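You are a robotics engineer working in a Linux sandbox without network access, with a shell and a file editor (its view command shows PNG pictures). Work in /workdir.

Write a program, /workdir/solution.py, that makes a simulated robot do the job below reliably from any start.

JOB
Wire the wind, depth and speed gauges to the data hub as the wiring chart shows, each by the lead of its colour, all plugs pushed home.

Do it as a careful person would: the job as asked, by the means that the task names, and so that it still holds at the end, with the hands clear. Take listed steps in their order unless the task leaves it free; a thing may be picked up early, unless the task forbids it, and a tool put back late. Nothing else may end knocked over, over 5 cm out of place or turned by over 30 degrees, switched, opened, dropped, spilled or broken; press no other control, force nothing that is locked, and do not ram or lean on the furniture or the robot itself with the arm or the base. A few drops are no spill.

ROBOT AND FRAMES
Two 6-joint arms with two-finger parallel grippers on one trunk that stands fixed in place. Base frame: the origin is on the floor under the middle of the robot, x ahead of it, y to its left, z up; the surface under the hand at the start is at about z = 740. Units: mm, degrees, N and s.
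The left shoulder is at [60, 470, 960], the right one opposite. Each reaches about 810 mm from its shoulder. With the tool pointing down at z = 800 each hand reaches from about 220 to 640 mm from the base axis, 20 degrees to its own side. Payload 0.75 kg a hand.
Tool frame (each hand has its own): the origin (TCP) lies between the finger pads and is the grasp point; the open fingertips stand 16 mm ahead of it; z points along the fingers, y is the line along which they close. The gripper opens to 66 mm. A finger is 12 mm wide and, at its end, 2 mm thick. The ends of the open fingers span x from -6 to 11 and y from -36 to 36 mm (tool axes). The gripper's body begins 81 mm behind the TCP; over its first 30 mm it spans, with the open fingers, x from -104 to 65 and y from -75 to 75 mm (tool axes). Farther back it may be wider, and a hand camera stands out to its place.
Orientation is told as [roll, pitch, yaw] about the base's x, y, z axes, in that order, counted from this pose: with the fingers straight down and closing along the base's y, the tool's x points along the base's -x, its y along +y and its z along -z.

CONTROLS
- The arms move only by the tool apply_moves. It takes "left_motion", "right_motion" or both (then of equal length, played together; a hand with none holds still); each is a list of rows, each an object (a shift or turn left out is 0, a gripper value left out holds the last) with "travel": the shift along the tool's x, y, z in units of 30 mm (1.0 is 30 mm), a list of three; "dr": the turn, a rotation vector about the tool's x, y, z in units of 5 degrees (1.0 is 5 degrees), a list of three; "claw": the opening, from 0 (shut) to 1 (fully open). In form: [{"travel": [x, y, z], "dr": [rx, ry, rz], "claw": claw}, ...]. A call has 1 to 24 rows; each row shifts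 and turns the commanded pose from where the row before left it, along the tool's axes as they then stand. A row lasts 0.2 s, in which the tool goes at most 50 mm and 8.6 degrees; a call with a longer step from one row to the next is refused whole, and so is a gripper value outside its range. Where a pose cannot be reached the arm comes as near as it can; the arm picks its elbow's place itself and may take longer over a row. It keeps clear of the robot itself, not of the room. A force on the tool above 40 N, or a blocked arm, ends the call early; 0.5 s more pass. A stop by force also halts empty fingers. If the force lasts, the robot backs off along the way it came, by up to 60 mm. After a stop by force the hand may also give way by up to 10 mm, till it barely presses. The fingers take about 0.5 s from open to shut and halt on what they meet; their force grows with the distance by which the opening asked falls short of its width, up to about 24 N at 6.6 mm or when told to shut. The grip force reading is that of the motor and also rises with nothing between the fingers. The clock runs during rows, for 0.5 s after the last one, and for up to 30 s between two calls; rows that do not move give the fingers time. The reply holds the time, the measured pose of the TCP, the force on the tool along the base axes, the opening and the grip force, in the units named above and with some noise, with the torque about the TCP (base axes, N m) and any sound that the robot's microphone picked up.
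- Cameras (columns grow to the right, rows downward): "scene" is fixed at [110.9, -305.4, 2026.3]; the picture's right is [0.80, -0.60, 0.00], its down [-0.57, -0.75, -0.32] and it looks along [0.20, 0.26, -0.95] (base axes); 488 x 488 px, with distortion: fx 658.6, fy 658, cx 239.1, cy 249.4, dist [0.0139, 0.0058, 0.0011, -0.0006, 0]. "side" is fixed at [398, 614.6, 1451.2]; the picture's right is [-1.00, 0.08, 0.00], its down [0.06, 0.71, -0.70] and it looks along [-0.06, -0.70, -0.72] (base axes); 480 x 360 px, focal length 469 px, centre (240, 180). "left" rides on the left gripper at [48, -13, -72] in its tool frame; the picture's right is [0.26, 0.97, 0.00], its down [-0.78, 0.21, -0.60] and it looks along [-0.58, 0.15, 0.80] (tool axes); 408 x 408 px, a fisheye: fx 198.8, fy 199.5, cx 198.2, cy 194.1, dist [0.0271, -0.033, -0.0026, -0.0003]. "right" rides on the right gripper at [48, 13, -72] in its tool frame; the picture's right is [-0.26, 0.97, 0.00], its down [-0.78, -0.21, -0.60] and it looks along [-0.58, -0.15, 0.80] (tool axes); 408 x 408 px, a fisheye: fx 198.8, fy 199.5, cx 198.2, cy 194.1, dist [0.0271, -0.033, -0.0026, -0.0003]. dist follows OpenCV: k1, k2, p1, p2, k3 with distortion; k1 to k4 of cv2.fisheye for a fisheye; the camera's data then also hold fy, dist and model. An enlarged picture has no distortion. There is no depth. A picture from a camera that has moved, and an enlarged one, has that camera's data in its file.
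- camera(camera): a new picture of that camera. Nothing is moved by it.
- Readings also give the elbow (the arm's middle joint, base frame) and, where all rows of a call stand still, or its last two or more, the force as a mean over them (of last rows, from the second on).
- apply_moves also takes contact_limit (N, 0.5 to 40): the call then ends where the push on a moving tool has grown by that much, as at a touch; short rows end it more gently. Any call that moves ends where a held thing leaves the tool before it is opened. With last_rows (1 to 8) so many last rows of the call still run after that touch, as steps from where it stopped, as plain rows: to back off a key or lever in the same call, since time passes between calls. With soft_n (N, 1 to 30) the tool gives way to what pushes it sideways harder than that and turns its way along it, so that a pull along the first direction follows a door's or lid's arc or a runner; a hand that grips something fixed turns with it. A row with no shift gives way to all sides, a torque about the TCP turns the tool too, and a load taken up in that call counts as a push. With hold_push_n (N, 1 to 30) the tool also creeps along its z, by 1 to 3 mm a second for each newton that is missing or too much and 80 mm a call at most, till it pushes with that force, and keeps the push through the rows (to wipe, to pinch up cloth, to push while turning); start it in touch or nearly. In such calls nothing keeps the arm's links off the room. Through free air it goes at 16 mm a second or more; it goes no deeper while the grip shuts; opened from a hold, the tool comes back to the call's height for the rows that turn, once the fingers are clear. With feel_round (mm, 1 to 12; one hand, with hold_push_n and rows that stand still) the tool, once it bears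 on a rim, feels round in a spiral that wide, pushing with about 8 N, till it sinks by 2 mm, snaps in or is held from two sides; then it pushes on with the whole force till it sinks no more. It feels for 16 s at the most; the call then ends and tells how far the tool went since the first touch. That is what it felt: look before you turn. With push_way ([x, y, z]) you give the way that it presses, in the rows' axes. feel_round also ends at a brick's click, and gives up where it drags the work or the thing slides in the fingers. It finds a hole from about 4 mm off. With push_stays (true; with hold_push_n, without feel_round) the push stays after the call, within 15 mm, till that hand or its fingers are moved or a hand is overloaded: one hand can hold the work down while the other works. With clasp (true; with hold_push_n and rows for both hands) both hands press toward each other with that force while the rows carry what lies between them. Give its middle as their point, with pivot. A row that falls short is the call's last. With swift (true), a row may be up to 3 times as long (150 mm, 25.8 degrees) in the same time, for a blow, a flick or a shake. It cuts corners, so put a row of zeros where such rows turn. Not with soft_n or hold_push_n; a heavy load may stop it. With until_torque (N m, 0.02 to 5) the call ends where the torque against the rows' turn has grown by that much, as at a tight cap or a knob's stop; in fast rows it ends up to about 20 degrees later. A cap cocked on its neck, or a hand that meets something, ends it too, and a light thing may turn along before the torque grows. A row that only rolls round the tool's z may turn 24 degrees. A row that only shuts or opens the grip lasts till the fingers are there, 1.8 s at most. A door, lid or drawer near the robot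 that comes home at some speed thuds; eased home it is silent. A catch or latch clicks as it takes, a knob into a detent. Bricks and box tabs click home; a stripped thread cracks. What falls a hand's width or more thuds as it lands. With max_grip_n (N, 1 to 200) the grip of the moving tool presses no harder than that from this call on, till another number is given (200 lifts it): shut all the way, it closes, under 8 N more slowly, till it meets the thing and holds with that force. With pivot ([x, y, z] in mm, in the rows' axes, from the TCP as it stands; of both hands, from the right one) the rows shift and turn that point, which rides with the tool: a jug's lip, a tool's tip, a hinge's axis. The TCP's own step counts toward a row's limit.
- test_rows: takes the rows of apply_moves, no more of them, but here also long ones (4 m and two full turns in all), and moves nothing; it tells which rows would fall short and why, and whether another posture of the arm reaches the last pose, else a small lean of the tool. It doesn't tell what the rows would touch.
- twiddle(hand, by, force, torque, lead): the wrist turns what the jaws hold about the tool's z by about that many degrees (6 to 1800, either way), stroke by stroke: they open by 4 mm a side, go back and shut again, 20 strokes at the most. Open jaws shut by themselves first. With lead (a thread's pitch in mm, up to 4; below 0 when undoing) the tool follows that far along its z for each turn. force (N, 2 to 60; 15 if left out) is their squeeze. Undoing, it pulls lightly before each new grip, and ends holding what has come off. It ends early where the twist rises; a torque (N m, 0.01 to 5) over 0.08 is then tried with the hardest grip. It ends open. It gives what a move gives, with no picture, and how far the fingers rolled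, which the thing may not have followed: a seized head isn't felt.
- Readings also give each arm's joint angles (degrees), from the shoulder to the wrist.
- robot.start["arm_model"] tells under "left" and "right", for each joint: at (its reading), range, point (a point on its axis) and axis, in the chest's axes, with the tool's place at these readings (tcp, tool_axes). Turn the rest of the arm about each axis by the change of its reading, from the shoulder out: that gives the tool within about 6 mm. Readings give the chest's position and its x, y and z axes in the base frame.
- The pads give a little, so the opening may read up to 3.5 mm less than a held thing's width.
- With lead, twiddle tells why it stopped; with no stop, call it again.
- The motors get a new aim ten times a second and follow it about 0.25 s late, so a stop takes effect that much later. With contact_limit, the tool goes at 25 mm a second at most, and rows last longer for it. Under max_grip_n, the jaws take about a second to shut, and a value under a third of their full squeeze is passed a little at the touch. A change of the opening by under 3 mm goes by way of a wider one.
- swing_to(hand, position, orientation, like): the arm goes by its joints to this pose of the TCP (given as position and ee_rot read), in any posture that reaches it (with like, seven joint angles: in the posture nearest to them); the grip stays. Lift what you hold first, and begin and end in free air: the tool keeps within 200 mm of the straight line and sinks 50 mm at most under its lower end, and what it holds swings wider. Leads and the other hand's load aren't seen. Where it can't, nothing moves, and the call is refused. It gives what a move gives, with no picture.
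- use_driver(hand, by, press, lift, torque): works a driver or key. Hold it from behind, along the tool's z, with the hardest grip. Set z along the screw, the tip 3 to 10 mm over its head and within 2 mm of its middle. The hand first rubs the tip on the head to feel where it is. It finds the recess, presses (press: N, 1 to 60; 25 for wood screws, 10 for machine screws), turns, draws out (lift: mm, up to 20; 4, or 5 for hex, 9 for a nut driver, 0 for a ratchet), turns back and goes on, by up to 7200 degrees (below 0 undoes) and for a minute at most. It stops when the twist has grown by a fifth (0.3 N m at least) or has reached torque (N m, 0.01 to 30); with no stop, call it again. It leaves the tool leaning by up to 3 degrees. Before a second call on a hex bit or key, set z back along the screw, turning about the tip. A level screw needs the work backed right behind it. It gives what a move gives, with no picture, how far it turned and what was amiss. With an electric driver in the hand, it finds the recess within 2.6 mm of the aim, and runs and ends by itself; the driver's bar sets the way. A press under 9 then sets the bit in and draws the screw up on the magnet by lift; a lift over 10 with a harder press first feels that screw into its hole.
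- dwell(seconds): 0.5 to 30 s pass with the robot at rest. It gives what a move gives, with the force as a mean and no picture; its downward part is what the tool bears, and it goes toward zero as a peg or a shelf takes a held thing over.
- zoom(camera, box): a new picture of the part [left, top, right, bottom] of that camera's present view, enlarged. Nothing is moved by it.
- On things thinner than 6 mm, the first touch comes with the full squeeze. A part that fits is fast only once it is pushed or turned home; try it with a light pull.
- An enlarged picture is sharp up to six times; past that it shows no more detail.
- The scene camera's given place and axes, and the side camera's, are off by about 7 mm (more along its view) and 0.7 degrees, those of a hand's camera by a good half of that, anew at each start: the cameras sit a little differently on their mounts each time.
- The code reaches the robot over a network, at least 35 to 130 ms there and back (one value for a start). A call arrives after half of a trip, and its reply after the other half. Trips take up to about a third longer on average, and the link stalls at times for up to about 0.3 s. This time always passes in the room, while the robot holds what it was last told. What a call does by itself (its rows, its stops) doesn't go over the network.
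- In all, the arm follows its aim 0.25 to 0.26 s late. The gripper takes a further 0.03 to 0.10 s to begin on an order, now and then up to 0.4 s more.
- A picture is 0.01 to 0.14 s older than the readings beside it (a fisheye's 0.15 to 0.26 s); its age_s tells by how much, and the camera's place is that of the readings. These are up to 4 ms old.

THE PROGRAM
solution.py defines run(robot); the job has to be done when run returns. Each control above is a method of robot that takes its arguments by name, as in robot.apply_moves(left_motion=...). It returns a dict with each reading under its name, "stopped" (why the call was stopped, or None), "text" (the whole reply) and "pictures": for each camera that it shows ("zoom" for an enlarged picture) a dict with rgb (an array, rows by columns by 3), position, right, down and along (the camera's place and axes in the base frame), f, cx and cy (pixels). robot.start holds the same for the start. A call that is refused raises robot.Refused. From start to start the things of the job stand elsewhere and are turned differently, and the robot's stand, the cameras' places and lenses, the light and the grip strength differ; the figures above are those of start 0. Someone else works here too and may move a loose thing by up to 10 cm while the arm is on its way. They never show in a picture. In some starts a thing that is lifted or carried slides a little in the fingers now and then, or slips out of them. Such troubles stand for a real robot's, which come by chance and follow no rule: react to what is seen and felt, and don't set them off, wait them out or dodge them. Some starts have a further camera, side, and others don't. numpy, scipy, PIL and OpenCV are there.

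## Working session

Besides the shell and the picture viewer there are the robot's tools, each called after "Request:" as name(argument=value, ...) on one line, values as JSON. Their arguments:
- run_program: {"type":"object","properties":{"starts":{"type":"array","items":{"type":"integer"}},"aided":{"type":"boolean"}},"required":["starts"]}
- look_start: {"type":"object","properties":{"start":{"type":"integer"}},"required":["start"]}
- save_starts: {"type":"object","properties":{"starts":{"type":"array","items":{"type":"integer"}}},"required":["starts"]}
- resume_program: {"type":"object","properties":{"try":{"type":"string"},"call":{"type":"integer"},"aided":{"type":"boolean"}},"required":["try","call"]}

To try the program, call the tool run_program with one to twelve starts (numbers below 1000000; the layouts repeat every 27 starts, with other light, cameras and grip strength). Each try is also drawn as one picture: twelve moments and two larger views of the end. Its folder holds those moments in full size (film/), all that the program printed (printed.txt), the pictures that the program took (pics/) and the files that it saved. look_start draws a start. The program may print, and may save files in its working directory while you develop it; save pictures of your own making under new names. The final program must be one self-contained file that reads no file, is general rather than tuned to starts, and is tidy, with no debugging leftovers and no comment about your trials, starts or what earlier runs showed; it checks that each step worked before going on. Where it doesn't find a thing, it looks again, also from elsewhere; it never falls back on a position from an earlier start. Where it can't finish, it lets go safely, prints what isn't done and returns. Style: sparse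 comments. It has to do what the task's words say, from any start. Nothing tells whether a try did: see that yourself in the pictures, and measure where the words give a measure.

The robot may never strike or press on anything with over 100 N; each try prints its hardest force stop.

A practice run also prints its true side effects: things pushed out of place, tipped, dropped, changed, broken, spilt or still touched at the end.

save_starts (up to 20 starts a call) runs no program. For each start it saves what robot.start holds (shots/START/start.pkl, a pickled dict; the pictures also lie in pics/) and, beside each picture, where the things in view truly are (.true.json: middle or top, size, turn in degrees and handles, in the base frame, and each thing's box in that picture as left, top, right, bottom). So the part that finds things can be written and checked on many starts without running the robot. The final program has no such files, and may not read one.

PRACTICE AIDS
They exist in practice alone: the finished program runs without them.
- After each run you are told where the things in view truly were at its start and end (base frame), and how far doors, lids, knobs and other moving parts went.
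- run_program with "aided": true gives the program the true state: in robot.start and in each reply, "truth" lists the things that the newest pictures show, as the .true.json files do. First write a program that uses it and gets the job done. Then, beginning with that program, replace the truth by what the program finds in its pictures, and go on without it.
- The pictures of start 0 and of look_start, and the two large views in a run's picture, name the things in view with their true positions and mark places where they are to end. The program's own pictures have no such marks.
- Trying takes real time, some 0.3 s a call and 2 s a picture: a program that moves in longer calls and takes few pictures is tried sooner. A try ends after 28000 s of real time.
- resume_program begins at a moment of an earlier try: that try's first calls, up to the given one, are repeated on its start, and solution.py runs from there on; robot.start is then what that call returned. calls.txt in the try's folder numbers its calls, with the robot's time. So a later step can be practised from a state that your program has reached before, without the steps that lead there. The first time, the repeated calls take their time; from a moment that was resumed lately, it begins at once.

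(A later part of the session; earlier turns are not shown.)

```bash
cd /workdir && ls -la . dev tmp runs && cat dev/p1_core.py
```

```text
.:
total 40
drwxr-xr-x  8 agent agent 4096 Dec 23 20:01 .
drwxr-xr-x 22 root  root  4096 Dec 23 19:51 ..
drwxr-xr-x  2 agent agent 4096 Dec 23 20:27 dev
drwxr-xr-x  2 agent agent 4096 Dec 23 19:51 pics
drwxr-xr-x 10 agent agent 4096 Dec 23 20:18 runs
drwxr-xr-x 29 agent agent 4096 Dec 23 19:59 shots
-rw-r--r--  1 agent agent 5630 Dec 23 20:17 solution.py
drwxr-xr-x  3 agent agent 4096 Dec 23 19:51 start0
drwxr-xr-x  2 agent agent 4096 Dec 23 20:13 tmp

dev:
total 88
drwxr-xr-x 2 agent agent  4096 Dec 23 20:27 .
drwxr-xr-x 8 agent agent  4096 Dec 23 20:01 ..
-rw-r--r-- 1 agent agent  5342 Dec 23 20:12 ba.py
-rw-r--r-- 1 agent agent  3965 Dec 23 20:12 ba2.py
-rw-r--r-- 1 agent agent  2522 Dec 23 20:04 base.py
-rw-r--r-- 1 agent agent  1960 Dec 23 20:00 e1.py
-rw-r--r-- 1 agent agent  1252 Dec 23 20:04 e2.py
-rw-r--r-- 1 agent agent  1241 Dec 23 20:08 e3.py
-rw-r--r-- 1 agent agent   781 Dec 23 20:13 e4.py
-rw-r--r-- 1 agent agent  1358 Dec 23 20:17 e5.py
-rw-r--r-- 1 agent agent  1750 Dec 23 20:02 geo.py
-rw-r--r-- 1 agent agent  1582 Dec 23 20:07 kin.py
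-rw-r--r-- 1 agent agent 19155 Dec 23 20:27 p1_core.py
-rw-r--r-- 1 agent agent  4321 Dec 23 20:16 plugfit.py
-rw-r--r-- 1 agent agent   595 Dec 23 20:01 sheet.py
-rw-r--r-- 1 agent agent   379 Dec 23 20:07 view.py

runs:
total 40
drwxr-xr-x 10 agent agent 4096 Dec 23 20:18 .
drwxr-xr-x  8 agent agent 4096 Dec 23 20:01 ..
drwxr-xr-x  4 agent agent 4096 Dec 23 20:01 003_start0
drwxr-xr-x  4 agent agent 4096 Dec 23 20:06 004_start0
drwxr-xr-x  4 agent agent 4096 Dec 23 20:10 005_start0
drwxr-xr-x  4 agent agent 4096 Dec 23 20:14 006_start0
drwxr-xr-x  4 agent agent 4096 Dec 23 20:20 007_start0
drwxr-xr-x  4 agent agent 4096 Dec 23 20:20 007_start1
drwxr-xr-x  4 agent agent 4096 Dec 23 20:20 007_start2
drwxr-xr-x  4 agent agent 4096 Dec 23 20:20 007_start3

tmp:
total 20456
drwxr-xr-x 2 agent agent    4096 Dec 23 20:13 .
drwxr-xr-x 8 agent agent    4096 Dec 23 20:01 ..
-rw-r--r-- 1 agent agent 1705092 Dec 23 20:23 a.png
-rw-r--r-- 1 agent agent 3700839 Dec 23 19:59 d0.png
-rw-r--r-- 1 agent agent 4584639 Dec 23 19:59 d1.png
-rw-r--r-- 1 agent agent    4272 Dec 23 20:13 lib.py
-rw-r--r-- 1 agent agent     929 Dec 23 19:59 m.py
-rw-r--r-- 1 agent agent 3504839 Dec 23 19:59 s0.png
-rw-r--r-- 1 agent agent 3638689 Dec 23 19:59 s1.png
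-rw-r--r-- 1 agent agent 3630642 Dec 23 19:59 s2.png
-rw-r--r-- 1 agent agent    1205 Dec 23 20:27 t.py
-rw-r--r-- 1 agent agent  142995 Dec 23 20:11 views.pkl
"""Wires the wind, depth and speed gauges to the data hub as the wiring chart shows.

Lengths are in mm and angles in degrees; a pose is a 4 x 4 matrix. The world frame is the base
frame as the scene camera sees it. Each hand ties its readings to it by looking at the sockets.
"""
import cv2
import numpy as np
from scipy.ndimage import gaussian_filter1d, map_coordinates
from scipy.spatial.transform import Rotation

TABLE_Z = 740.0
UP = np.array([0.0, 0.0, 1.0])
TOOL_DOWN = np.diag([-1.0, 1.0, -1.0])
FINGERTIP = np.array([4.0, 0.0, 15.5])
FULL_OPENING = 66.0

# Panel frame: origin in the hub's middle socket, x into the socket, z up.
SOCKET_HEIGHT = 42.0
HUB_SOCKETS = (55.0, 0.0, -55.0)
GAUGE_SOCKETS = (137.5, -137.5, -237.5)
SOCKETS = HUB_SOCKETS + GAUGE_SOCKETS
RING_OUTER, RING_INNER = 9.85, 6.44
DISPLAY_MIDDLE = np.array([43.0, 0.0, 50.0])
DISPLAY_UP = np.array([0.893, 0.0, 0.450])
DISPLAY_HALF = (35.3, 27.1)

# Plug frame: origin in the middle of the body's front face, x along the pin.
PIN_LENGTH = 10.0
PLUG_HALF = 8.0
BODY_PROFILE = ((0.0, 7.9, 4.0), (-30.4, 8.0, 4.0), (-34.8, 4.95, 3.2))
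SLEEVE_PROFILE = ((-34.8, 4.2, 2.0), (-45.0, 2.95, 2.0))
PLUG_FACETS = 20


class Trouble(Exception):
    """A step didn't work and has to be tried anew."""


# ---------------------------------------------------------------- geometry

def turn(vector):
    return Rotation.from_rotvec(vector, degrees=True).as_matrix()


def turn_vector(matrix):
    return Rotation.from_matrix(matrix).as_rotvec(degrees=True)


def pose(position=(0, 0, 0), rotation=np.eye(3)):
    result = np.eye(4)
    result[:3, :3], result[:3, 3] = rotation, position
    return result


def level_pose(position, heading):
    return pose(position, turn([0, 0, heading]))


def heading_of(frame):
    return np.degrees(np.arctan2(frame[1, 0], frame[0, 0]))


def wrap(angle):
    return (angle + 180) % 360 - 180


def inv(frame):
    return np.linalg.inv(frame)


def apply(frame, points):
    return np.asarray(points, float) @ frame[:3, :3].T + frame[:3, 3]


def raised(frame, height):
    return pose(height * UP) @ frame


def unit(vectors):
    return vectors / (np.linalg.norm(vectors, axis=-1, keepdims=True) + 1e-12)


class View:
    """A picture with its camera."""

    def __init__(self, data, correction=np.eye(4)):
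        self.rgb = np.asarray(data["rgb"])
        axes = Rotation.from_matrix(np.array([data["right"], data["down"], data["along"]], float).T)
        self.frame = correction @ pose(data["position"], axes.as_matrix())
        self.focal = np.array([data["f"], data.get("fy", data["f"])], float)
        self.centre = np.array([data["cx"], data["cy"]], float) - 0.5
        self.dist = np.array(data.get("dist", np.zeros(5)), float)
        self.fisheye = data.get("model") == "fisheye"

    @property
    def eye(self):
        return self.frame[:3, 3]

    def project(self, points):
        x, y, z = np.moveaxis((np.asarray(points, float) - self.eye) @ self.frame[:3, :3], -1, 0)
        k = self.dist
        if self.fisheye:
            radius = np.hypot(x, y) + 1e-9
            angle = np.minimum(np.arctan2(radius, z), 1.5)
            scale = angle * np.polyval([k[3], k[2], k[1], k[0], 1], angle ** 2) / radius
            u, v = x * scale, y * scale
        else:
            x, y = x / np.maximum(z, 1e-3), y / np.maximum(z, 1e-3)
            r2 = np.minimum(x * x + y * y, 4.0)
            scale = np.polyval([k[4], k[1], k[0], 1], r2)
            u = x * scale + 2 * k[2] * x * y + k[3] * (r2 + 2 * x * x)
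            v = y * scale + 2 * k[3] * x * y + k[2] * (r2 + 2 * y * y)
        return np.stack([u, v], -1) * self.focal + self.centre

    def ray(self, pixel):
        """The direction of a pixel of an enlarged picture."""
        return unit(self.frame[:3, :3] @ np.append((pixel - self.centre) / self.focal, 1))

    def inside(self, pixels, margin=1.0):
        size = np.array(self.rgb.shape[1::-1])
        return np.all((pixels >= margin) & (pixels <= size - 1 - margin), axis=-1)

    def box(self, points):
        """The square part of this picture that holds the points."""
        pixels = self.project(points)
        size = np.array(self.rgb.shape[1::-1])
        low, high = np.clip(pixels.min(0), 0, size), np.clip(pixels.max(0), 0, size)
        side = np.clip((high - low).max(), size.min() / 6, size.min())
        corner = np.clip((low + high - side) / 2, 0, size - side)
        return [int(v) for v in np.concatenate([corner, corner + side])]

    def sample(self, points):
        """The colours seen at a grid of points, and which of the points are in the picture."""
        pixels = self.project(points)
        grid = np.clip(pixels, -9, 9999).astype(np.float32)
        return cv2.remap(self.rgb, grid, None, cv2.INTER_LINEAR), self.inside(pixels)


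def plane_grid(origin, first, second, shape):
    rows, columns = np.indices(shape)
    return origin + rows[..., None] * np.asarray(first) + columns[..., None] * np.asarray(second)


def cube(middle, half):
    return middle + (np.indices((2, 2, 2)).reshape(3, -1).T * 2 - 1) * half


# ---------------------------------------------------------------- fitting shapes to edges

def find_edges(signal, pixels, normals, reach, least_step):
    """The steepest rise of the signal along each normal, within reach (pixels)."""
    steps = np.linspace(-1, 1, 33)
    lines = pixels[:, None] + normals[:, None] * (reach[:, None] * steps)[..., None]
    values = map_coordinates(signal, [lines[..., 1], lines[..., 0]], order=1, mode="nearest")
    slope = gaussian_filter1d(values, 1.6, axis=1, order=1)
    best = (slope * (1 - 0.3 * steps ** 2))[:, 1:-1].argmax(1) + 1
    row = np.arange(len(pixels))
    before, peak, after = (slope[row, best + k] for k in (-1, 0, 1))
    shift = np.clip(0.5 * (before - after) / (before - 2 * peak + after - 1e-9), -1, 1)
    rise = values[row, np.minimum(best + 8, 32)] - values[row, np.maximum(best - 8, 0)]
    good = (rise > least_step) & (best > 1) & (best < 31)
    return pixels + normals * ((best + shift - 16) / 16 * reach)[:, None], good


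def fit_shape(frame, pivot, spread, pictures, outline, reaches, least_step):
    """Moves a shape until its outline lies on the pictures' edges.

    pivot is the frame in which the correction is reckoned, and spread its expected size (shifts,
    then turns). pictures holds pairs of a view and its signal. outline(view, frame) gives points
    of the shape and, in the picture, the normals toward their bright side. Returns the new frame
    and, for each picture, the points and whether they lie on an edge.
    """
    spread = np.asarray(spread, float)
    local = inv(pivot) @ frame

    def moved(x):
        return pivot @ pose(x[:3] * spread[:3], turn(x[3:] * spread[3:])) @ local

    def misses(x):
        now = moved(x)
        return np.concatenate([((view.project(apply(now, points)) - found) * normals).sum(1) / noise
                               for view, points, normals, found, _, noise in edges])

    x = np.zeros(6)
    for reach in reaches:
        edges = []
        for view, signal in pictures:
            points, normals = outline(view, moved(x))
            places = apply(moved(x), points)
            pixels = view.project(places)
            scale = view.focal[0] / np.linalg.norm(places - view.eye, axis=1)
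            found, good = find_edges(signal, pixels, normals, np.maximum(reach * scale, 2.5), least_step)
            good &= view.inside(pixels, 3)
            edges.append((view, points, normals, found, good, np.maximum(0.3 * reach * scale, 0.6)))
        usable = np.concatenate([edge[4] for edge in edges])
        for _ in range(4):
            miss = misses(x)
            slopes = np.stack([(misses(x + 1e-3 * e) - miss) / 1e-3 for e in np.eye(6)], 1)
            weighted = slopes.T * (0.5 * usable / (1 + miss ** 2) ** 2)
            x = x - np.linalg.solve(weighted @ slopes + np.eye(6), weighted @ miss + x)
    hits = usable & (np.abs(misses(x)) < 1.3)
    parts = np.split(hits, np.cumsum([len(edge[1]) for edge in edges])[:-1])
    return moved(x), [(edge[1], part) for edge, part in zip(edges, parts)]


# ---------------------------------------------------------------- the panel

def panel_marks():
    """Points on the edges of the socket rings and the displays, with the way to the bright side."""
    angles = np.linspace(0, 2 * np.pi, 32, endpoint=False)
    radial = np.stack([0 * angles, np.cos(angles), np.sin(angles)], 1)
    left = np.array([0.0, 1.0, 0.0])
    along = np.linspace(-0.8, 0.8, 12)[:, None]
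    points, ways = [], []
    for y in SOCKETS:
        points += [y * left + RING_OUTER * radial, y * left + RING_INNER * radial]
        ways += [-radial, radial]
    wide, high = DISPLAY_HALF[0] * left, DISPLAY_HALF[1] * DISPLAY_UP
    for y in GAUGE_SOCKETS:
        for out, side in ((wide, high), (-wide, high), (high, wide), (-high, wide)):
            points.append(DISPLAY_MIDDLE + y * left + out + along * side)
            ways.append(np.tile(-unit(out), (len(along), 1)))
    points, ways = np.vstack(points), np.vstack(ways)
    faces = np.where(points[:, :1] > 1, np.cross(DISPLAY_UP, left), [1.0, 0.0, 0.0])
    return points, ways, np.cross(faces, ways)


def panel_outline(view, frame):
    points, ways, tangents = panel_marks()
    pixels = view.project(apply(frame, points))
    normals = unit(view.project(apply(frame, points + 0.1 * tangents)) - pixels)[:, ::-1] * [1, -1]
    across = view.project(apply(frame, points + 0.1 * ways)) - pixels
    return points, normals * np.sign((normals * across).sum(1))[:, None]


def paleness(rgb):
    return cv2.GaussianBlur(rgb.min(2).astype(np.float32), (0, 0), 0.6)


def ring_shares(marks):
    """For each socket, the largest share of its ring's edge that one picture confirmed."""
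    return {y: max(hits[np.linalg.norm(points - [0, y, 0], axis=1) < 11].mean() for points, hits in marks)
            for y in SOCKETS}


def spot_panel(view):
    """The panel's rough pose from above: three bright displays in dark frames, in a row."""
    cell, height = 2.0, TABLE_Z + SOCKET_HEIGHT + DISPLAY_MIDDLE[2]
    template = np.zeros((43, 55), np.float32)
    template[7:-7, 6:-6] = -1
    template[9:-9, 9:-9] = 0
    template[template < 0] = -1 / (template < 0).sum()
    template[11:-11, 12:-12] = 1 / (21 * 31)
    best = (-np.inf, None)
    for heading in np.arange(-20, 21, 2.0):
        frame = level_pose([540, 0, height], heading)
        grid = apply(frame, plane_grid([-200, -560, 0], [cell, 0, 0], [0, cell, 0], (200, 560)))
        colours, seen = view.sample(grid)
        contrast = cv2.filter2D(np.log(colours[..., 1] + 20.0), -1, template) * seen
        each = np.stack([np.roll(contrast, -round(y / cell), 1) for y in GAUGE_SOCKETS])
        score = (each.mean(0) + each.min(0)) / 2
        at = np.unravel_index(score.argmax(), score.shape)
        if score[at] > best[0]:
            best = (score[at], level_pose(grid[at], heading) @ pose(-DISPLAY_MIDDLE))
    return best[1] if best[0] > 0.4 else None


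def spot_rings(view, panel):
    """Where rings show on the panel's front plane, as (y, z) in the panel's frame."""
    cell = 0.7
    grid = plane_grid([0, -320, -55], [0, 0, cell], [0, cell, 0], (158, 770))
    colours, seen = view.sample(apply(panel, grid))
    picture = np.log(paleness(colours) + 25)
    radius = np.hypot(*(np.indices((39, 39)) - 19)) * cell
    score = np.full(picture.shape, -1.0, np.float32)
    for scale in (0.82, 0.9, 1.0, 1.1, 1.2):
        ring = (radius > RING_INNER * scale) & (radius < RING_OUTER * scale)
        template = cv2.GaussianBlur(ring.astype(np.float32), (0, 0), 1.2)
        match = cv2.matchTemplate(picture, template, cv2.TM_CCOEFF_NORMED)
        score[19:-19, 19:-19] = np.maximum(score[19:-19, 19:-19], match)
    peaks = (score == cv2.dilate(score, np.ones((21, 21)))) & (score > 0.5) & seen
    return grid[peaks][:, 1:]


def match_rings(view, panel):
    """The panel's rough pose in a hand's picture, from the spacing of the rings in it."""
    spots, sockets = spot_rings(view, panel), np.array(SOCKETS)
    eye = apply(inv(panel), view.eye)
    seen = unit(np.insert(spots, 0, 0, axis=1) - eye)
    spread = np.array([15, 15, 10, 4, 4, 4.0])
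    pivot = pose(view.eye, panel[:3, :3])

    def sight_lines(x):
        places = np.outer(sockets, [0, 1, 0]) - eye
        return unit(places @ turn(x[3:] * spread[3:]).T + x[:3] * spread[:3])

    best = (np.inf, None)
    for spot in range(len(spots)):
        for socket in np.flatnonzero(np.abs(sockets - spots[spot, 0]) < 60):
            x, pairs = np.zeros(6), np.array([[socket], [spot]])
            for gate in (0.07, 0.04, 0.02, 0.012):
                for _ in range(2):
                    lines = sight_lines(x)[pairs[0]]
                    miss = (lines - seen[pairs[1]]).ravel() / 0.004
                    slopes = np.stack([(sight_lines(x + 1e-3 * e)[pairs[0]] - lines).ravel() / 4e-6
                                       for e in np.eye(6)], 1)
                    x = x - np.linalg.solve(slopes.T @ slopes + np.eye(6), slopes.T @ miss + x)
                gaps = np.linalg.norm(sight_lines(x)[:, None] - seen, axis=2)
                near = np.flatnonzero(gaps.min(1) < gate)
                pairs = np.array([near, gaps.argmin(1)[near]])
            cost = x @ x - 10 * len(near)
            if len(near) >= 3 and cost < best[0]:
                best = (cost, pivot @ pose(x[:3] * spread[:3], turn(x[3:] * spread[3:])) @ inv(pivot) @ panel)
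    return best[1]


# ---------------------------------------------------------------- plugs

def solid(profile):
    angles = np.arange(PLUG_FACETS) * 2 * np.pi / PLUG_FACETS
    circle = np.stack([np.cos(angles), np.sin(angles)], 1).round(9)
    return np.vstack([np.insert(half * np.sign(circle) * np.abs(circle) ** (2 / squareness), 0, x, axis=1)
                      for x, half, squareness in profile])


BODY, SLEEVE = solid(BODY_PROFILE), solid(SLEEVE_PROFILE)


def tint(rgb, colour):
    """How strongly each pixel shows a lead's colour."""
    red, green, blue = np.moveaxis(rgb.astype(np.float32), -1, 0)
    return {"red": red - (green + blue) / 2, "yellow": (red + green) / 2 - blue, "blue": blue - red}[colour]


def colour_masks(rgb, white):
    """The pixels of each lead's colour, given the colour of something grey."""
    balanced = rgb.astype(np.float32) * (white.mean() / white).astype(np.float32)
    hue, saturation, value = np.moveaxis(cv2.cvtColor(balanced, cv2.COLOR_RGB2HSV), -1, 0)
    lit = value > 0.22 * white.mean()
    return {"red": lit & (saturation > 0.42) & (np.abs(wrap(hue - 355)) < 17),
            "yellow": lit & (saturation > 0.33) & (np.abs(hue - 46) < 15),
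            "blue": lit & (saturation > 0.30) & (np.abs(hue - 222) < 22)}


def plug_outline(view, frame):
    """The body's outline, and the black sleeve's where the body lies behind it."""
    hulls = []
    for corners in (BODY, SLEEVE):
        pixels = view.project(apply(frame, corners)).astype(np.float32)
        order = cv2.convexHull(pixels, returnPoints=False)[:, 0]
        hulls.append((corners[order], pixels[order]))
    millimetre = view.focal[0] / np.linalg.norm(frame[:3, 3] - view.eye)
    points, normals = [], []
    for (corners, pixels), (_, other), sign in zip(hulls, hulls[::-1], (1, -1)):
        for a, b, start, end in zip(corners, np.roll(corners, -1, 0), pixels, np.roll(pixels, -1, 0)):
            normal = unit(end - start)[::-1] * [1, -1]
            normal *= sign * np.sign((pixels.mean(0) - start) @ normal)
            count = round(np.linalg.norm(end - start) / millimetre / 0.6)
            for t in (np.arange(count) + 0.5) / max(count, 1):
                depth = cv2.pointPolygonTest(other, tuple(map(float, start + t * (end - start))), True)
                if -sign * depth > 0.8 * millimetre and (sign > 0 or max(a[0], b[0]) > SLEEVE[0, 0] - 1):
                    points.append(a + t * (b - a))
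                    normals.append(normal)
    return np.array(points), np.array(normals)


def fit_plug(view, colour, frame, spread, reaches):
    """A plug's pose in an enlarged picture, and the share of its outline that bears it out."""
    signal = cv2.GaussianBlur(tint(view.rgb, colour), (0, 0), 0.8)
    pivot = frame @ pose([-20, 0, 0])
    frame, marks = fit_shape(frame, pivot, spread, [(view, signal)], plug_outline, reaches, 10)
    return frame, marks[0][1].mean()


class TopView:
    """A level rectangle as the views show it, seen from straight above."""
    CELL = 1.25

    def __init__(self, views, frame, half):
        self.frame = frame
        shape = tuple(int(2 * h / self.CELL) for h in half)
        self.grid = apply(frame, plane_grid([-half[0], -half[1], 0], [self.CELL, 0, 0], [0, self.CELL, 0], shape))
        self.rgb, self.seen = np.zeros(shape + (3,), np.uint8), np.zeros(shape, bool)
        for view in views:
            colours, seen = view.sample(self.grid)
            self.rgb[seen] = colours[seen]
            self.seen |= seen
        sight = frame[:3, :3].T @ (frame[:3, 3] - views[0].eye)
        self.slant = sight[:2] / sight[2]
        brightness = self.rgb.min(2)
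        counter = self.seen & (brightness >= np.percentile(brightness[self.seen], 55))
        white = np.median(self.rgb[counter], 0) * [1.0, 0.98, 1.06] + 1
        self.masks = colour_masks(self.rgb, white)
        self.dark = np.clip(2.2 - 4 * self.rgb.max(2) / white.mean(), 0, 1).astype(np.float32) * self.seen

    def stamp(self, corners, heading):
        points = (corners + [17, 0, 0]) @ turn([0, 0, heading]).T
        flat = (points[:, :2] - points[:, 2:] * self.slant)[:, ::-1] / self.CELL + 32
        picture = np.zeros((65, 65), np.uint8)
        cv2.fillConvexPoly(picture, cv2.convexHull((flat * 16).astype(np.int32)), 1, shift=4)
        return picture

    def plugs(self, colour):
        """Plugs of a colour as (score, pose), the best first."""
        mask = self.masks[colour].astype(np.float32)
        headings = np.arange(0, 360, 7.5)
        scores = []
        for heading in headings:
            sleeve = self.stamp(SLEEVE * [1, 0.7, 0.7], heading)
            body = self.stamp(BODY, heading)
            rim = (cv2.dilate(body, np.ones((9, 9))) - cv2.dilate(body, np.ones((3, 3)))).astype(np.float32)
            body = (body > sleeve).astype(np.float32)
            shape = cv2.filter2D(mask, -1, body / body.sum() - rim / rim.sum(), borderType=cv2.BORDER_CONSTANT)
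            tail = cv2.filter2D(self.dark * (1 - mask), -1, sleeve.astype(np.float32) / sleeve.sum())
            scores.append(shape * (0.75 + 0.25 * tail))
        best, way = np.max(scores, 0), np.argmax(scores, 0)
        found = []
        while best.max() > 0.35 and len(found) < 8:
            at = np.unravel_index(best.argmax(), best.shape)
            plug = level_pose(self.grid[at], heading_of(self.frame) + headings[way[at]]) @ pose([17, 0, 0])
            found.append((float(best[at]), plug))
            offset = np.abs(apply(inv(plug), self.grid) + [17, 0, 0])
            best[(offset[..., 0] < 30) & (offset[..., 1] < 13)] = 0
        return found
```

```bash
cd /workdir && cat dev/base.py dev/kin.py dev/geo.py dev/sheet.py dev/view.py; cat tmp/t.py
```

```text
import time, pickle
import numpy as np, cv2
from scipy.spatial.transform import Rotation as Rot
R0 = np.diag([-1.0, 1.0, -1.0])
def rpy2R(rpy):
    return Rot.from_euler('xyz', rpy, degrees=True).as_matrix() @ R0
def R2rpy(R):
    return Rot.from_matrix(R @ R0.T).as_euler('xyz', degrees=True)
def pose(r, h):
    return np.array(r[h + '_position'], float), rpy2R(r[h + '_ee_rot'])
def rows_to(p0, Ra, p1, Rb, step=40, turn=7, claw=None, n=None):
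    rv = Rot.from_matrix(Ra.T @ Rb).as_rotvec()
    if n is None:
        n = max(1, int(np.ceil(max(np.linalg.norm(p1 - p0) / step, np.degrees(np.linalg.norm(rv)) / turn))))
    rows = []
    for i in range(n):
        Ri = Ra @ Rot.from_rotvec(rv * i / n).as_matrix()
        row = {'travel': (Ri.T @ (p1 - p0) / n / 30).tolist(), 'dr': (np.degrees(rv) / n / 5).tolist()}
        if claw is not None: row['claw'] = claw
        rows.append(row)
    return rows
LOG = []
def keep(tag, r):
    LOG.append((tag, r))
    pickle.dump(LOG, open('log.pkl', 'wb'))
def brief(r, h):
    return ' '.join(f"{k[len(h)+1:]}={r[k]}" for k in r if k.startswith(h + '_') and 'elbow' not in k) + f" stopped={r['stopped']} t={r['time']}"
class Arm:
    def __init__(s, robot, h):
        s.robot, s.h, s.r = robot, h, robot.start
        s.cp, s.cR = pose(s.r, h)
    @property
    def p(s): return pose(s.r, s.h)[0]
    @property
    def R(s): return pose(s.r, s.h)[1]
    def rows(s, rows, **kw):
        for i in range(0, len(rows), 24):
            s.r = s.robot.apply_moves(**{s.h + '_motion': rows[i:i + 24]}, **kw)
        if s.r['stopped']: print('STOP', s.r['stopped'])
        return s.r
    def go(s, p, R=None, step=40, claw=None, n=None, **kw):
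        p = np.array(p, float); R = s.cR if R is None else R
        s.rows(rows_to(s.cp, s.cR, p, R, step, claw=claw, n=n), **kw)
        s.cp, s.cR = p, R
    def claw(s, c, **kw):
        s.rows([{'claw': c}], **kw)
    def show(s, tag=''):
        r, h = s.r, s.h
        print(tag, 'cmd', s.cp.round(1), 'err', (s.p - s.cp).round(1), 'rerr', np.degrees(Rot.from_matrix(s.R @ s.cR.T).as_rotvec()).round(1), 'F', r[h + '_ft_force'], 'w', r[h + '_gripper_width'], r[h + '_finger_force'], 't', r['time'])
    def pic(s, tag, box=None, cam=None):
        cam = cam or s.h
        r = s.robot.camera(camera=cam) if box is None else s.robot.zoom(camera=cam, box=box)
        keep(tag, dict(pic=list(r['pictures'].values())[0], truth=r.get('truth'), r={k: v for k, v in s.r.items() if k not in ('pictures', 'truth')}))
        return r
import numpy as np
from scipy.spatial.transform import Rotation as Rot
class Chain:
    def __init__(s, start, h):
        m = start['arm_model'][h]
        s.use = [i for i, a in enumerate(m['axis']) if np.linalg.norm(a) > 0.5]
        C, o = np.array(start['chest axes'], float).T, np.array(start['chest position'], float)
        s.at = np.array(m['at'], float)[s.use]
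        s.lim = np.array(m['range'], float)[s.use]
        s.pt = np.array(m['point'], float)[s.use] @ C.T + o
        s.ax = np.array(m['axis'], float)[s.use] @ C.T
        s.ax /= np.linalg.norm(s.ax, axis=1)[:, None]
        s.tcp = C @ np.array(m['tcp'], float) + o
        s.tool = Rot.from_matrix(C @ np.array(m['tool_axes'], float).T).as_matrix()
    def fk(s, q):
        R, t, A, P = np.eye(3), np.zeros(3), [], []
        for Ri, a, p in zip(Rot.from_rotvec(s.ax * np.radians(q - s.at)[:, None]).as_matrix(), s.ax, s.pt):
            A.append(R @ a); P.append(R @ p + t)
            t = t + R @ (p - Ri @ p); R = R @ Ri
        p = R @ s.tcp + t
        A, P = np.array(A), np.array(P)
        return p, R @ s.tool, np.vstack([np.cross(A, p - P).T * np.pi / 180, A.T])
    def ik(s, p, R, q):
        q = np.array(q, float)
        for _ in range(40):
            pp, RR, J = s.fk(q)
            e = np.r_[p - pp, np.degrees(Rot.from_matrix(R @ RR.T).as_rotvec())]
            if np.abs(e).max() < 1e-3: return q, True
            d = np.linalg.solve(J.T @ J + 1e-3 * np.eye(6), J.T @ e)
            q = np.clip(q + d * min(1, 20 / np.abs(d).max()), s.lim[:, 0], s.lim[:, 1])
        return q, False
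import numpy as np, cv2, pickle
def axes(c): return np.array([c['right'],c['down'],c['along']],float).T
def rays(c,uv):
    uv=np.asarray(uv,float).reshape(-1,2)
    x=(uv[:,0]-c['cx'])/c['f']; y=(uv[:,1]-c['cy'])/c.get('fy',c['f'])
    if c.get('model')=='fisheye':
        td=np.hypot(x,y)+1e-12; k=c['dist']; t=td.copy()
        for _ in range(10):
            t=td/(1+k[0]*t**2+k[1]*t**4+k[2]*t**6+k[3]*t**8)
        d=np.stack([x/td*np.sin(t),y/td*np.sin(t),np.cos(t)],1)
    else:
        if 'dist' in c:
            p=cv2.undistortPoints(np.stack([x,y],1)[:,None],np.eye(3),np.array(c['dist'],float))[:,0]; x,y=p.T
        d=np.stack([x,y,np.ones_like(x)],1); d/=np.linalg.norm(d,axis=1)[:,None]
    return d@axes(c).T
def proj(c,P):
    P=np.asarray(P,float); q=(P.reshape(-1,3)-np.array(c['position']))@axes(c)
    if c.get('model')=='fisheye':
        r=np.hypot(q[:,0],q[:,1])+1e-12; t=np.arctan2(r,q[:,2]); k=c['dist']
        td=t*(1+k[0]*t**2+k[1]*t**4+k[2]*t**6+k[3]*t**8); x=q[:,0]/r*td; y=q[:,1]/r*td
    else:
        x=q[:,0]/q[:,2]; y=q[:,1]/q[:,2]
        if 'dist' in c:
            k1,k2,p1,p2,k3=c['dist']; r2=x*x+y*y; s=1+k1*r2+k2*r2**2+k3*r2**3
            x,y=x*s+2*p1*x*y+p2*(r2+2*x*x),y*s+p1*(r2+2*y*y)+2*p2*x*y
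    return np.stack([x*c['f']+c['cx'],y*c.get('fy',c['f'])+c['cy']],1).reshape(P.shape[:-1]+(2,))
def tri(obs):
    A=np.zeros((3,3));b=np.zeros(3)
    for c,uv in obs:
        d=rays(c,uv)[0];M=np.eye(3)-np.outer(d,d);A+=M;b+=M@np.array(c['position'])
    P=np.linalg.solve(A,b)
    res=[np.linalg.norm(np.cross(P-np.array(c['position']),rays(c,uv)[0])) for c,uv in obs]
    return P.round(1),np.round(res,1)
def onz(c,uv,z):
    d=rays(c,uv); p=np.array(c['position']); return p+d*((z-p[2])/d[:,2])[:,None]
import sys,cv2,numpy as np,os
def sheet(ims,cols,out,labels=None):
    H=max(i.shape[0] for i in ims);W=max(i.shape[1] for i in ims)
    rows=(len(ims)+cols-1)//cols
    S=np.zeros((rows*H,cols*W,3),np.uint8)
    for k,im in enumerate(ims):
        im=im.copy()
        if labels: cv2.putText(im,str(labels[k]),(4,16),0,0.5,(0,255,0),1,cv2.LINE_AA)
        S[k//cols*H:k//cols*H+im.shape[0],k%cols*W:k%cols*W+im.shape[1]]=im
    cv2.imwrite(out,S)
if __name__=='__main__':
    out,cols,*fs=sys.argv[1:]
    sheet([cv2.imread(f) for f in fs],int(cols),out,[os.path.basename(f)[:-4] for f in fs])
import sys,pickle,cv2
sys.path.insert(0,'/workdir/dev')
from sheet import sheet
run,cols,*tags=sys.argv[1:]
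L=dict(pickle.load(open(f'/workdir/runs/{run}/log.pkl','rb')))
if not tags: tags=list(L)
sheet([L[t]['pic']['rgb'][::(-1 if L[t]['pic']['position'][2]<1300 else 1),::(-1 if L[t]['pic']['position'][2]<1300 else 1),::-1] for t in tags],int(cols),'/workdir/tmp/a.png',tags)
import sys,pickle,json,glob,time; sys.path.insert(0,'dev')
from p1_core import *; from sheet import sheet
np.set_printoptions(suppress=True,linewidth=200,precision=1)
for s in range(27):
    st=pickle.load(open(f'shots/{s}/start.pkl','rb')); v=View(st['pictures']['scene']); t0=time.time()
    P=spot_panel(v)
    if P is None: print(s,None); continue
    P2,m=fit_shape(P,P@pose([40,-50,50]),[8,8,.5,.2,.2,3],[(v,paleness(v.rgb))],panel_outline,(5,3,2),25)
    tv=TopView([v],P2@pose([-165,-35,-34]),(165,320))
    print(s,P[:3,3],round(heading_of(P),1),P2[:3,3],round(heading_of(P2),1),m[0][1][384:].mean().round(2),{c[0]:[round(a,2) for a,b in tv.plugs(c)] for c in tv.masks},round(time.time()-t0,1))
L=dict(pickle.load(open('runs/004_start0/log.pkl','rb')))
P=level_pose([530+12,45+14,782],0)
for k in(0,2,3,4,5,9,10,11,12):
    v=View(L[f'f{k}']['pic']); t0=time.time(); Q=match_rings(v,P)
    if Q is None: print(k,None,spot_rings(v,P).round().tolist()); continue
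    Q2,m=fit_shape(Q,pose(v.eye),[8,8,8,3,3,3],[(v,paleness(v.rgb))],panel_outline,(3,2,1,1),15)
    print(k,len(spot_rings(v,P)),Q[:3,3],Q2[:3,3],turn_vector(Q2[:3,:3]),np.array(list(ring_shares(m).values())),round(time.time()-t0,2))
```

```bash
cd /workdir && cat dev/e3.py dev/e5.py; cat runs/005_start0/printed.txt | head -60; python3 dev/view.py 005_start0 4; cat shots/0/pics/*scene*.true.json | head -c 3000
```

```text
def plugs(r): return [(t['name'][0], t['centre'], t['yaw'] + 90, t['tilt']) for t in r['truth'] if 'plug' in t['name']]
def run(robot):
    a = Arm(robot, 'right'); b = Arm(robot, 'left')
    b.go([400, 170, 830], rpy2R([0, -35, -90]))
    d = np.radians(-28); ax = np.array([np.cos(d), np.sin(d), 0])
    c = np.array([386, -33, 748.])
    R = rpy2R([0, -25, -28])
    z = R[:, 2]
    a.go(c - 16 * z + [0, 0, 50], R, claw=0.5); a.go(a.cp); a.show()
    a.pic('h0'); a.pic('h1', [130, 100, 270, 240])
    a.go(c - 16 * z + [0, 0, 20], R); a.show()
    a.pic('h2', [130, 100, 270, 240])
    for i in range(12):
        a.go(a.cp - [0, 0, 3]); a.show()
    a.pic('g0'); a.pic('g1', [130, 100, 270, 240])
    b.pic('o0'); b.pic('o1', [150, 150, 250, 250])
    a.go(a.cp + [0, 0, 5]); a.show()
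    a.claw(0); a.show()
    print(plugs(a.pic('c0'))); a.pic('c1', [130, 100, 270, 240])
    a.go(a.cp + [0, 0, 50]); a.show()
    print(plugs(a.pic('l0'))); a.pic('l1', [130, 100, 270, 240])
    b.pic('o2', [150, 150, 250, 250])
    b.go([470, 170, 830], rpy2R([0, -35, -90]))
    a.go([470, -10, 795], rpy2R([10, -25, 0])); a.go(a.cp); a.show()
    print(plugs(a.pic('m0'))); a.pic('m1', [150, 130, 230, 210])
    b.pic('o3', [150, 150, 250, 250])
def run(robot):
    a = Arm(robot, 'right'); b = Arm(robot, 'left')
    rng = np.random.default_rng(0)
    keep('start', {k: v for k, v in robot.start.items() if k != 'pictures'})
    for y, x, roll in ((200, 440, 0), (130, 440, 15)):
        base = {a: (np.array([x, -y, 830.]), rpy2R([roll, -25, 0])), b: (np.array([x, y, 830.]), rpy2R([-roll, -25, 0]))}
        for k in range(16):
            mv = {}
            for arm in (a, b):
                p = base[arm][0] + rng.normal(0, 9, 3); R = Rot.from_rotvec(rng.normal(0, 0.03, 3)).as_matrix() @ base[arm][1]
                mv[arm.h + '_motion'] = rows_to(arm.cp, arm.cR, p, R, n=12 if k == 0 else 2) + [{'travel': [0, 0, 0]}] * (2 if k % 2 else 0)
                arm.cp, arm.cR = p, R
            r = robot.apply_moves(**mv)
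            keep('m', dict(k=k, r={k: v for k, v in r.items() if k != 'pictures'}, right=(a.cp, a.cR), left=(b.cp, b.cR)))
            r = robot.dwell(seconds=0.5)
            keep('d', dict(k=k, r={k: v for k, v in r.items() if k != 'pictures'}, right=(a.cp, a.cR), left=(b.cp, b.cR)))
    r = robot.swing_to(hand='right', position=[420, -180, 850], orientation=[0, -25, 0]); print(r['text'])
    a.cp, a.cR = np.array([420, -180, 850.]), rpy2R([0, -25, 0]); a.r = r; a.show()
    for d in ([10, 0, 0], [-10, 0, 0], [0, 0, 20], [0, 0, -20]):
        a.go(a.cp + d); a.show()
 cmd [380.  -29.8 812.5] err [-1.  -0.1  2. ] rerr [0.2 0.1 0. ] F [-4.8, -10.1, 1.1] w 32.9 0.2 t 5.9
 cmd [380.  -29.8 782.5] err [-0.5  0.2  4. ] rerr [-0.   0.1 -0.1] F [-2.8, -5.6, 1.7] w 32.9 0.1 t 6.8
 cmd [380.  -29.8 779.5] err [-0.3  0.8  3.5] rerr [0.  0.1 0. ] F [-3.3, -6.3, 3.0] w 32.9 0.1 t 7.6
 cmd [380.  -29.8 776.5] err [-0.4  0.4  3.4] rerr [0.  0.1 0. ] F [-2.4, -6.3, 3.4] w 32.9 0.0 t 8.4
 cmd [380.  -29.8 773.5] err [0.2 1.4 4.9] rerr [ 0.4 -0.1  0.1] F [-0.7, -0.9, 2.6] w 32.9 0.1 t 9.2
 cmd [380.  -29.8 770.5] err [-0.   1.7  5.2] rerr [ 0.4 -0.1  0.1] F [-0.9, -2.0, 2.3] w 32.9 0.0 t 9.9
 cmd [380.  -29.8 767.5] err [0.1 1.5 5.6] rerr [ 0.3 -0.2  0.1] F [-0.9, -1.3, 2.3] w 32.9 0.1 t 10.7
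 cmd [380.  -29.8 764.5] err [-0.2  0.3  2.9] rerr [-0.1  0.   0.1] F [-3.2, -5.9, 2.7] w 32.9 0.2 t 11.4
 cmd [380.  -29.8 761.5] err [-0.5 -0.2  1.4] rerr [-0.2  0.1  0.1] F [-4.3, -8.9, 3.5] w 32.9 0.0 t 12.2
 cmd [380.  -29.8 758.5] err [-0.2  0.7  3. ] rerr [-0.  -0.   0.1] F [-3.9, -6.5, 2.4] w 32.9 0.0 t 13.0
 cmd [380.  -29.8 755.5] err [-0.4  0.4  1.6] rerr [-0.2  0.1  0.1] F [-4.6, -9.1, 2.1] w 32.9 0.1 t 13.8
 cmd [380.  -29.8 752.5] err [-0.   1.3  3.3] rerr [ 0.1 -0.   0. ] F [-2.7, -4.8, 3.8] w 32.7 0.0 t 14.6
 cmd [380.  -29.8 749.5] err [0.3 1.6 6.2] rerr [ 0.2 -0.1  0. ] F [-3.1, -5.3, 6.8] w 32.1 0.1 t 15.4
 cmd [380.  -29.8 746.5] err [0.3 1.8 9. ] rerr [ 0.2 -0.4  0.1] F [-7.3, -10.0, 12.5] w 31.9 0.2 t 16.1
 cmd [380.  -29.8 751.5] err [0.2 1.7 4.1] rerr [ 0.1 -0.4  0. ] F [-5.5, -8.0, 7.2] w 32.1 0.0 t 17.2
 cmd [380.  -29.8 751.5] err [0.3 2.  4.1] rerr [ 0.1 -0.4  0. ] F [-3.6, -5.2, 4.6] w 14.9 24.2 t 18.5
[('y', [406.0, 237.0, 748.0], 16.0, 90), ('y', [409.0, 141.0, 748.0], 13.0, 90), ('r', [407.0, 59.0, 748.0], -28.0, 90), ('r', [389.0, -26.0, 748.0], -22.0, 91), ('b', [412.0, -157.0, 748.0], 32.0, 90), ('b', [462.0, -238.0, 748.0], 32.0, 90)]
 cmd [380.  -29.8 801.5] err [ -2.   -1.5 -12.4] rerr [-1.1  0.4  0.1] F [2.6, 4.4, -4.1] w 14.9 23.5 t 19.6
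[('y', [406.0, 237.0, 748.0], 16.0, 90), ('y', [409.0, 141.0, 748.0], 13.0, 90), ('r', [407.0, 59.0, 748.0], -28.0, 90), ('r', [387.0, -30.0, 781.0], -23.0, 90), ('b', [412.0, -157.0, 748.0], 32.0, 90), ('b', [462.0, -238.0, 748.0], 32.0, 90)]
 cmd [470. -10. 795.] err [-0.1 -3.2 -4.3] rerr [-0.6  0.5 -0.3] F [-4.2, -6.0, 0.9] w 14.9 24.0 t 23.1
[('y', [405.0, 237.0, 748.0], 23.0, 90), ('y', [421.0, 146.0, 748.0], 31.0, 90), ('r', [441.0, 62.0, 748.0], -21.0, 90), ('r', [476.0, -6.0, 781.0], 9.0, 90), ('b', [412.0, -157.0, 748.0], 32.0, 90), ('b', [462.0, -238.0, 748.0], 32.0, 90)]
{"time_s": 0.0, "things": [{"name": "yellow lead", "centre": [297.0, 165.0, 744.0], "corners": [[239.0, 185.0, 743.0], [245.0, 120.0, 747.0], [384.0, 135.0, 748.0], [381.0, 230.0, 748.0]], "top_z": 748.0, "box": [149, 182, 220, 258]}, {"name": "yellow plug", "centre": [406.0, 237.0, 748.0], "size": [16.0, 16.0, 55.0], "yaw": -74.0, "tilt": 90, "foot_top_z": [740.0, 756.0], "box": [192, 171, 208, 184]}, {"name": "yellow plug", "centre": [409.0, 141.0, 748.0], "size": [16.0, 16.0, 55.0], "yaw": -77.0, "tilt": 90, "foot_top_z": [740.0, 756.0], "box": [219, 195, 237, 216]}, {"name": "red lead", "centre": [295.0, 62.0, 744.0], "corners": [[233.0, 55.0, 742.0], [364.0, -21.0, 748.0], [384.0, 71.0, 748.0], [262.0, 121.0, 743.0]], "top_z": 748.0, "box": [173, 236, 257, 290]}, {"name": "red plug", "centre": [407.0, 59.0, 748.0], "size": [16.0, 16.0, 55.0], "yaw": -118.0, "tilt": 90, "foot_top_z": [740.0, 756.0], "box": [237, 230, 259, 240]}, {"name": "red plug", "centre": [386.0, -33.0, 748.0], "size": [16.0, 16.0, 55.0], "yaw": -118.0, "tilt": 90, "foot_top_z": [740.0, 756.0]}, {"name": "blue lead", "centre": [332.0, -235.0, 743.0], "corners": [[261.0, -218.0, 742.0], [287.0, -274.0, 742.0], [441.0, -252.0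, 748.0], [390.0, -170.0, 748.0]], "top_z": 748.0, "box": [306, 327, 361, 401]}, {"name": "blue plug", "centre": [412.0, -157.0, 748.0], "size": [16.0, 16.0, 55.0], "yaw": -58.0, "tilt": 90, "foot_top_z": [740.0, 756.0], "box": [312, 310, 324, 328]}, {"name": "blue plug", "centre": [462.0, -238.0, 748.0], "size": [16.0, 16.0, 55.0], "yaw": -58.0, "tilt": 90, "foot_top_z": [740.0, 756.0], "box": [358, 319, 371, 345]}, {"name": "scrap tray", "centre": [320.0, 335.0, 752.0], "size": [120.0, 120.0, 25.0], "yaw": -90.0, "tilt": 0, "foot_top_z": [740.0, 765.0], "box": [104, 130, 178, 196]}, {"name": "new filter element", "centre": [500.0, 328.0, 776.0], "size": [54.0, 54.0, 72.0], "yaw": -90.0, "tilt": 0, "foot_top_z": [740.0, 812.0], "box": [199, 112, 224, 132]}, {"name": "red t-shirt", "centre": [365.0, -409.0, 767.0], "corners": [[275.0, -486.0, 754.0], [471.0, -480.0, 755.0], [481.0, -330.0, 748.0], [317.0, -308.0, 750.0]], "top_z": 815.0, "own_corners": [[393.0, -422.0, 746.0], [404.0, -399.0, 746.0], [354.0, -317.0, 745.0], [458.0, -485.0, 745.0]], "lies_open": 0.25, "neck": [351.0, -453.0, 745.0], "box": [328, 363, 453, 500]}, {"name": "washing basket", "centre": [488.0, -398.0, 765.0], "size": [244.0, 456.0, 50.0], "yaw": -90.0, "tilt": 0, "foot_top_z": [740.0, 790.0], "box": [308, 273, 489, 500]}, {"name": "yellow t-shirt", "centre": [593.0, -392.0, 778.0], "corners": [[492.0, -389.0, 782.0], [635.0, -494.0, 745.0], [701.0, -397.0, 746.0], [544.0, -308.0, 748.0]], "top_z": 859.0, "own_corners": [[610.0, -370.0, 745.0], [602.0, -421.0, 746.0], [630.0, -474.0, 745.0], [543.0, -344.0, 745.0]], "lies_open": 0.18, "neck": [596.0, -421.0, 811.0], "box": [419, 306, 489, 398]}]}
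```

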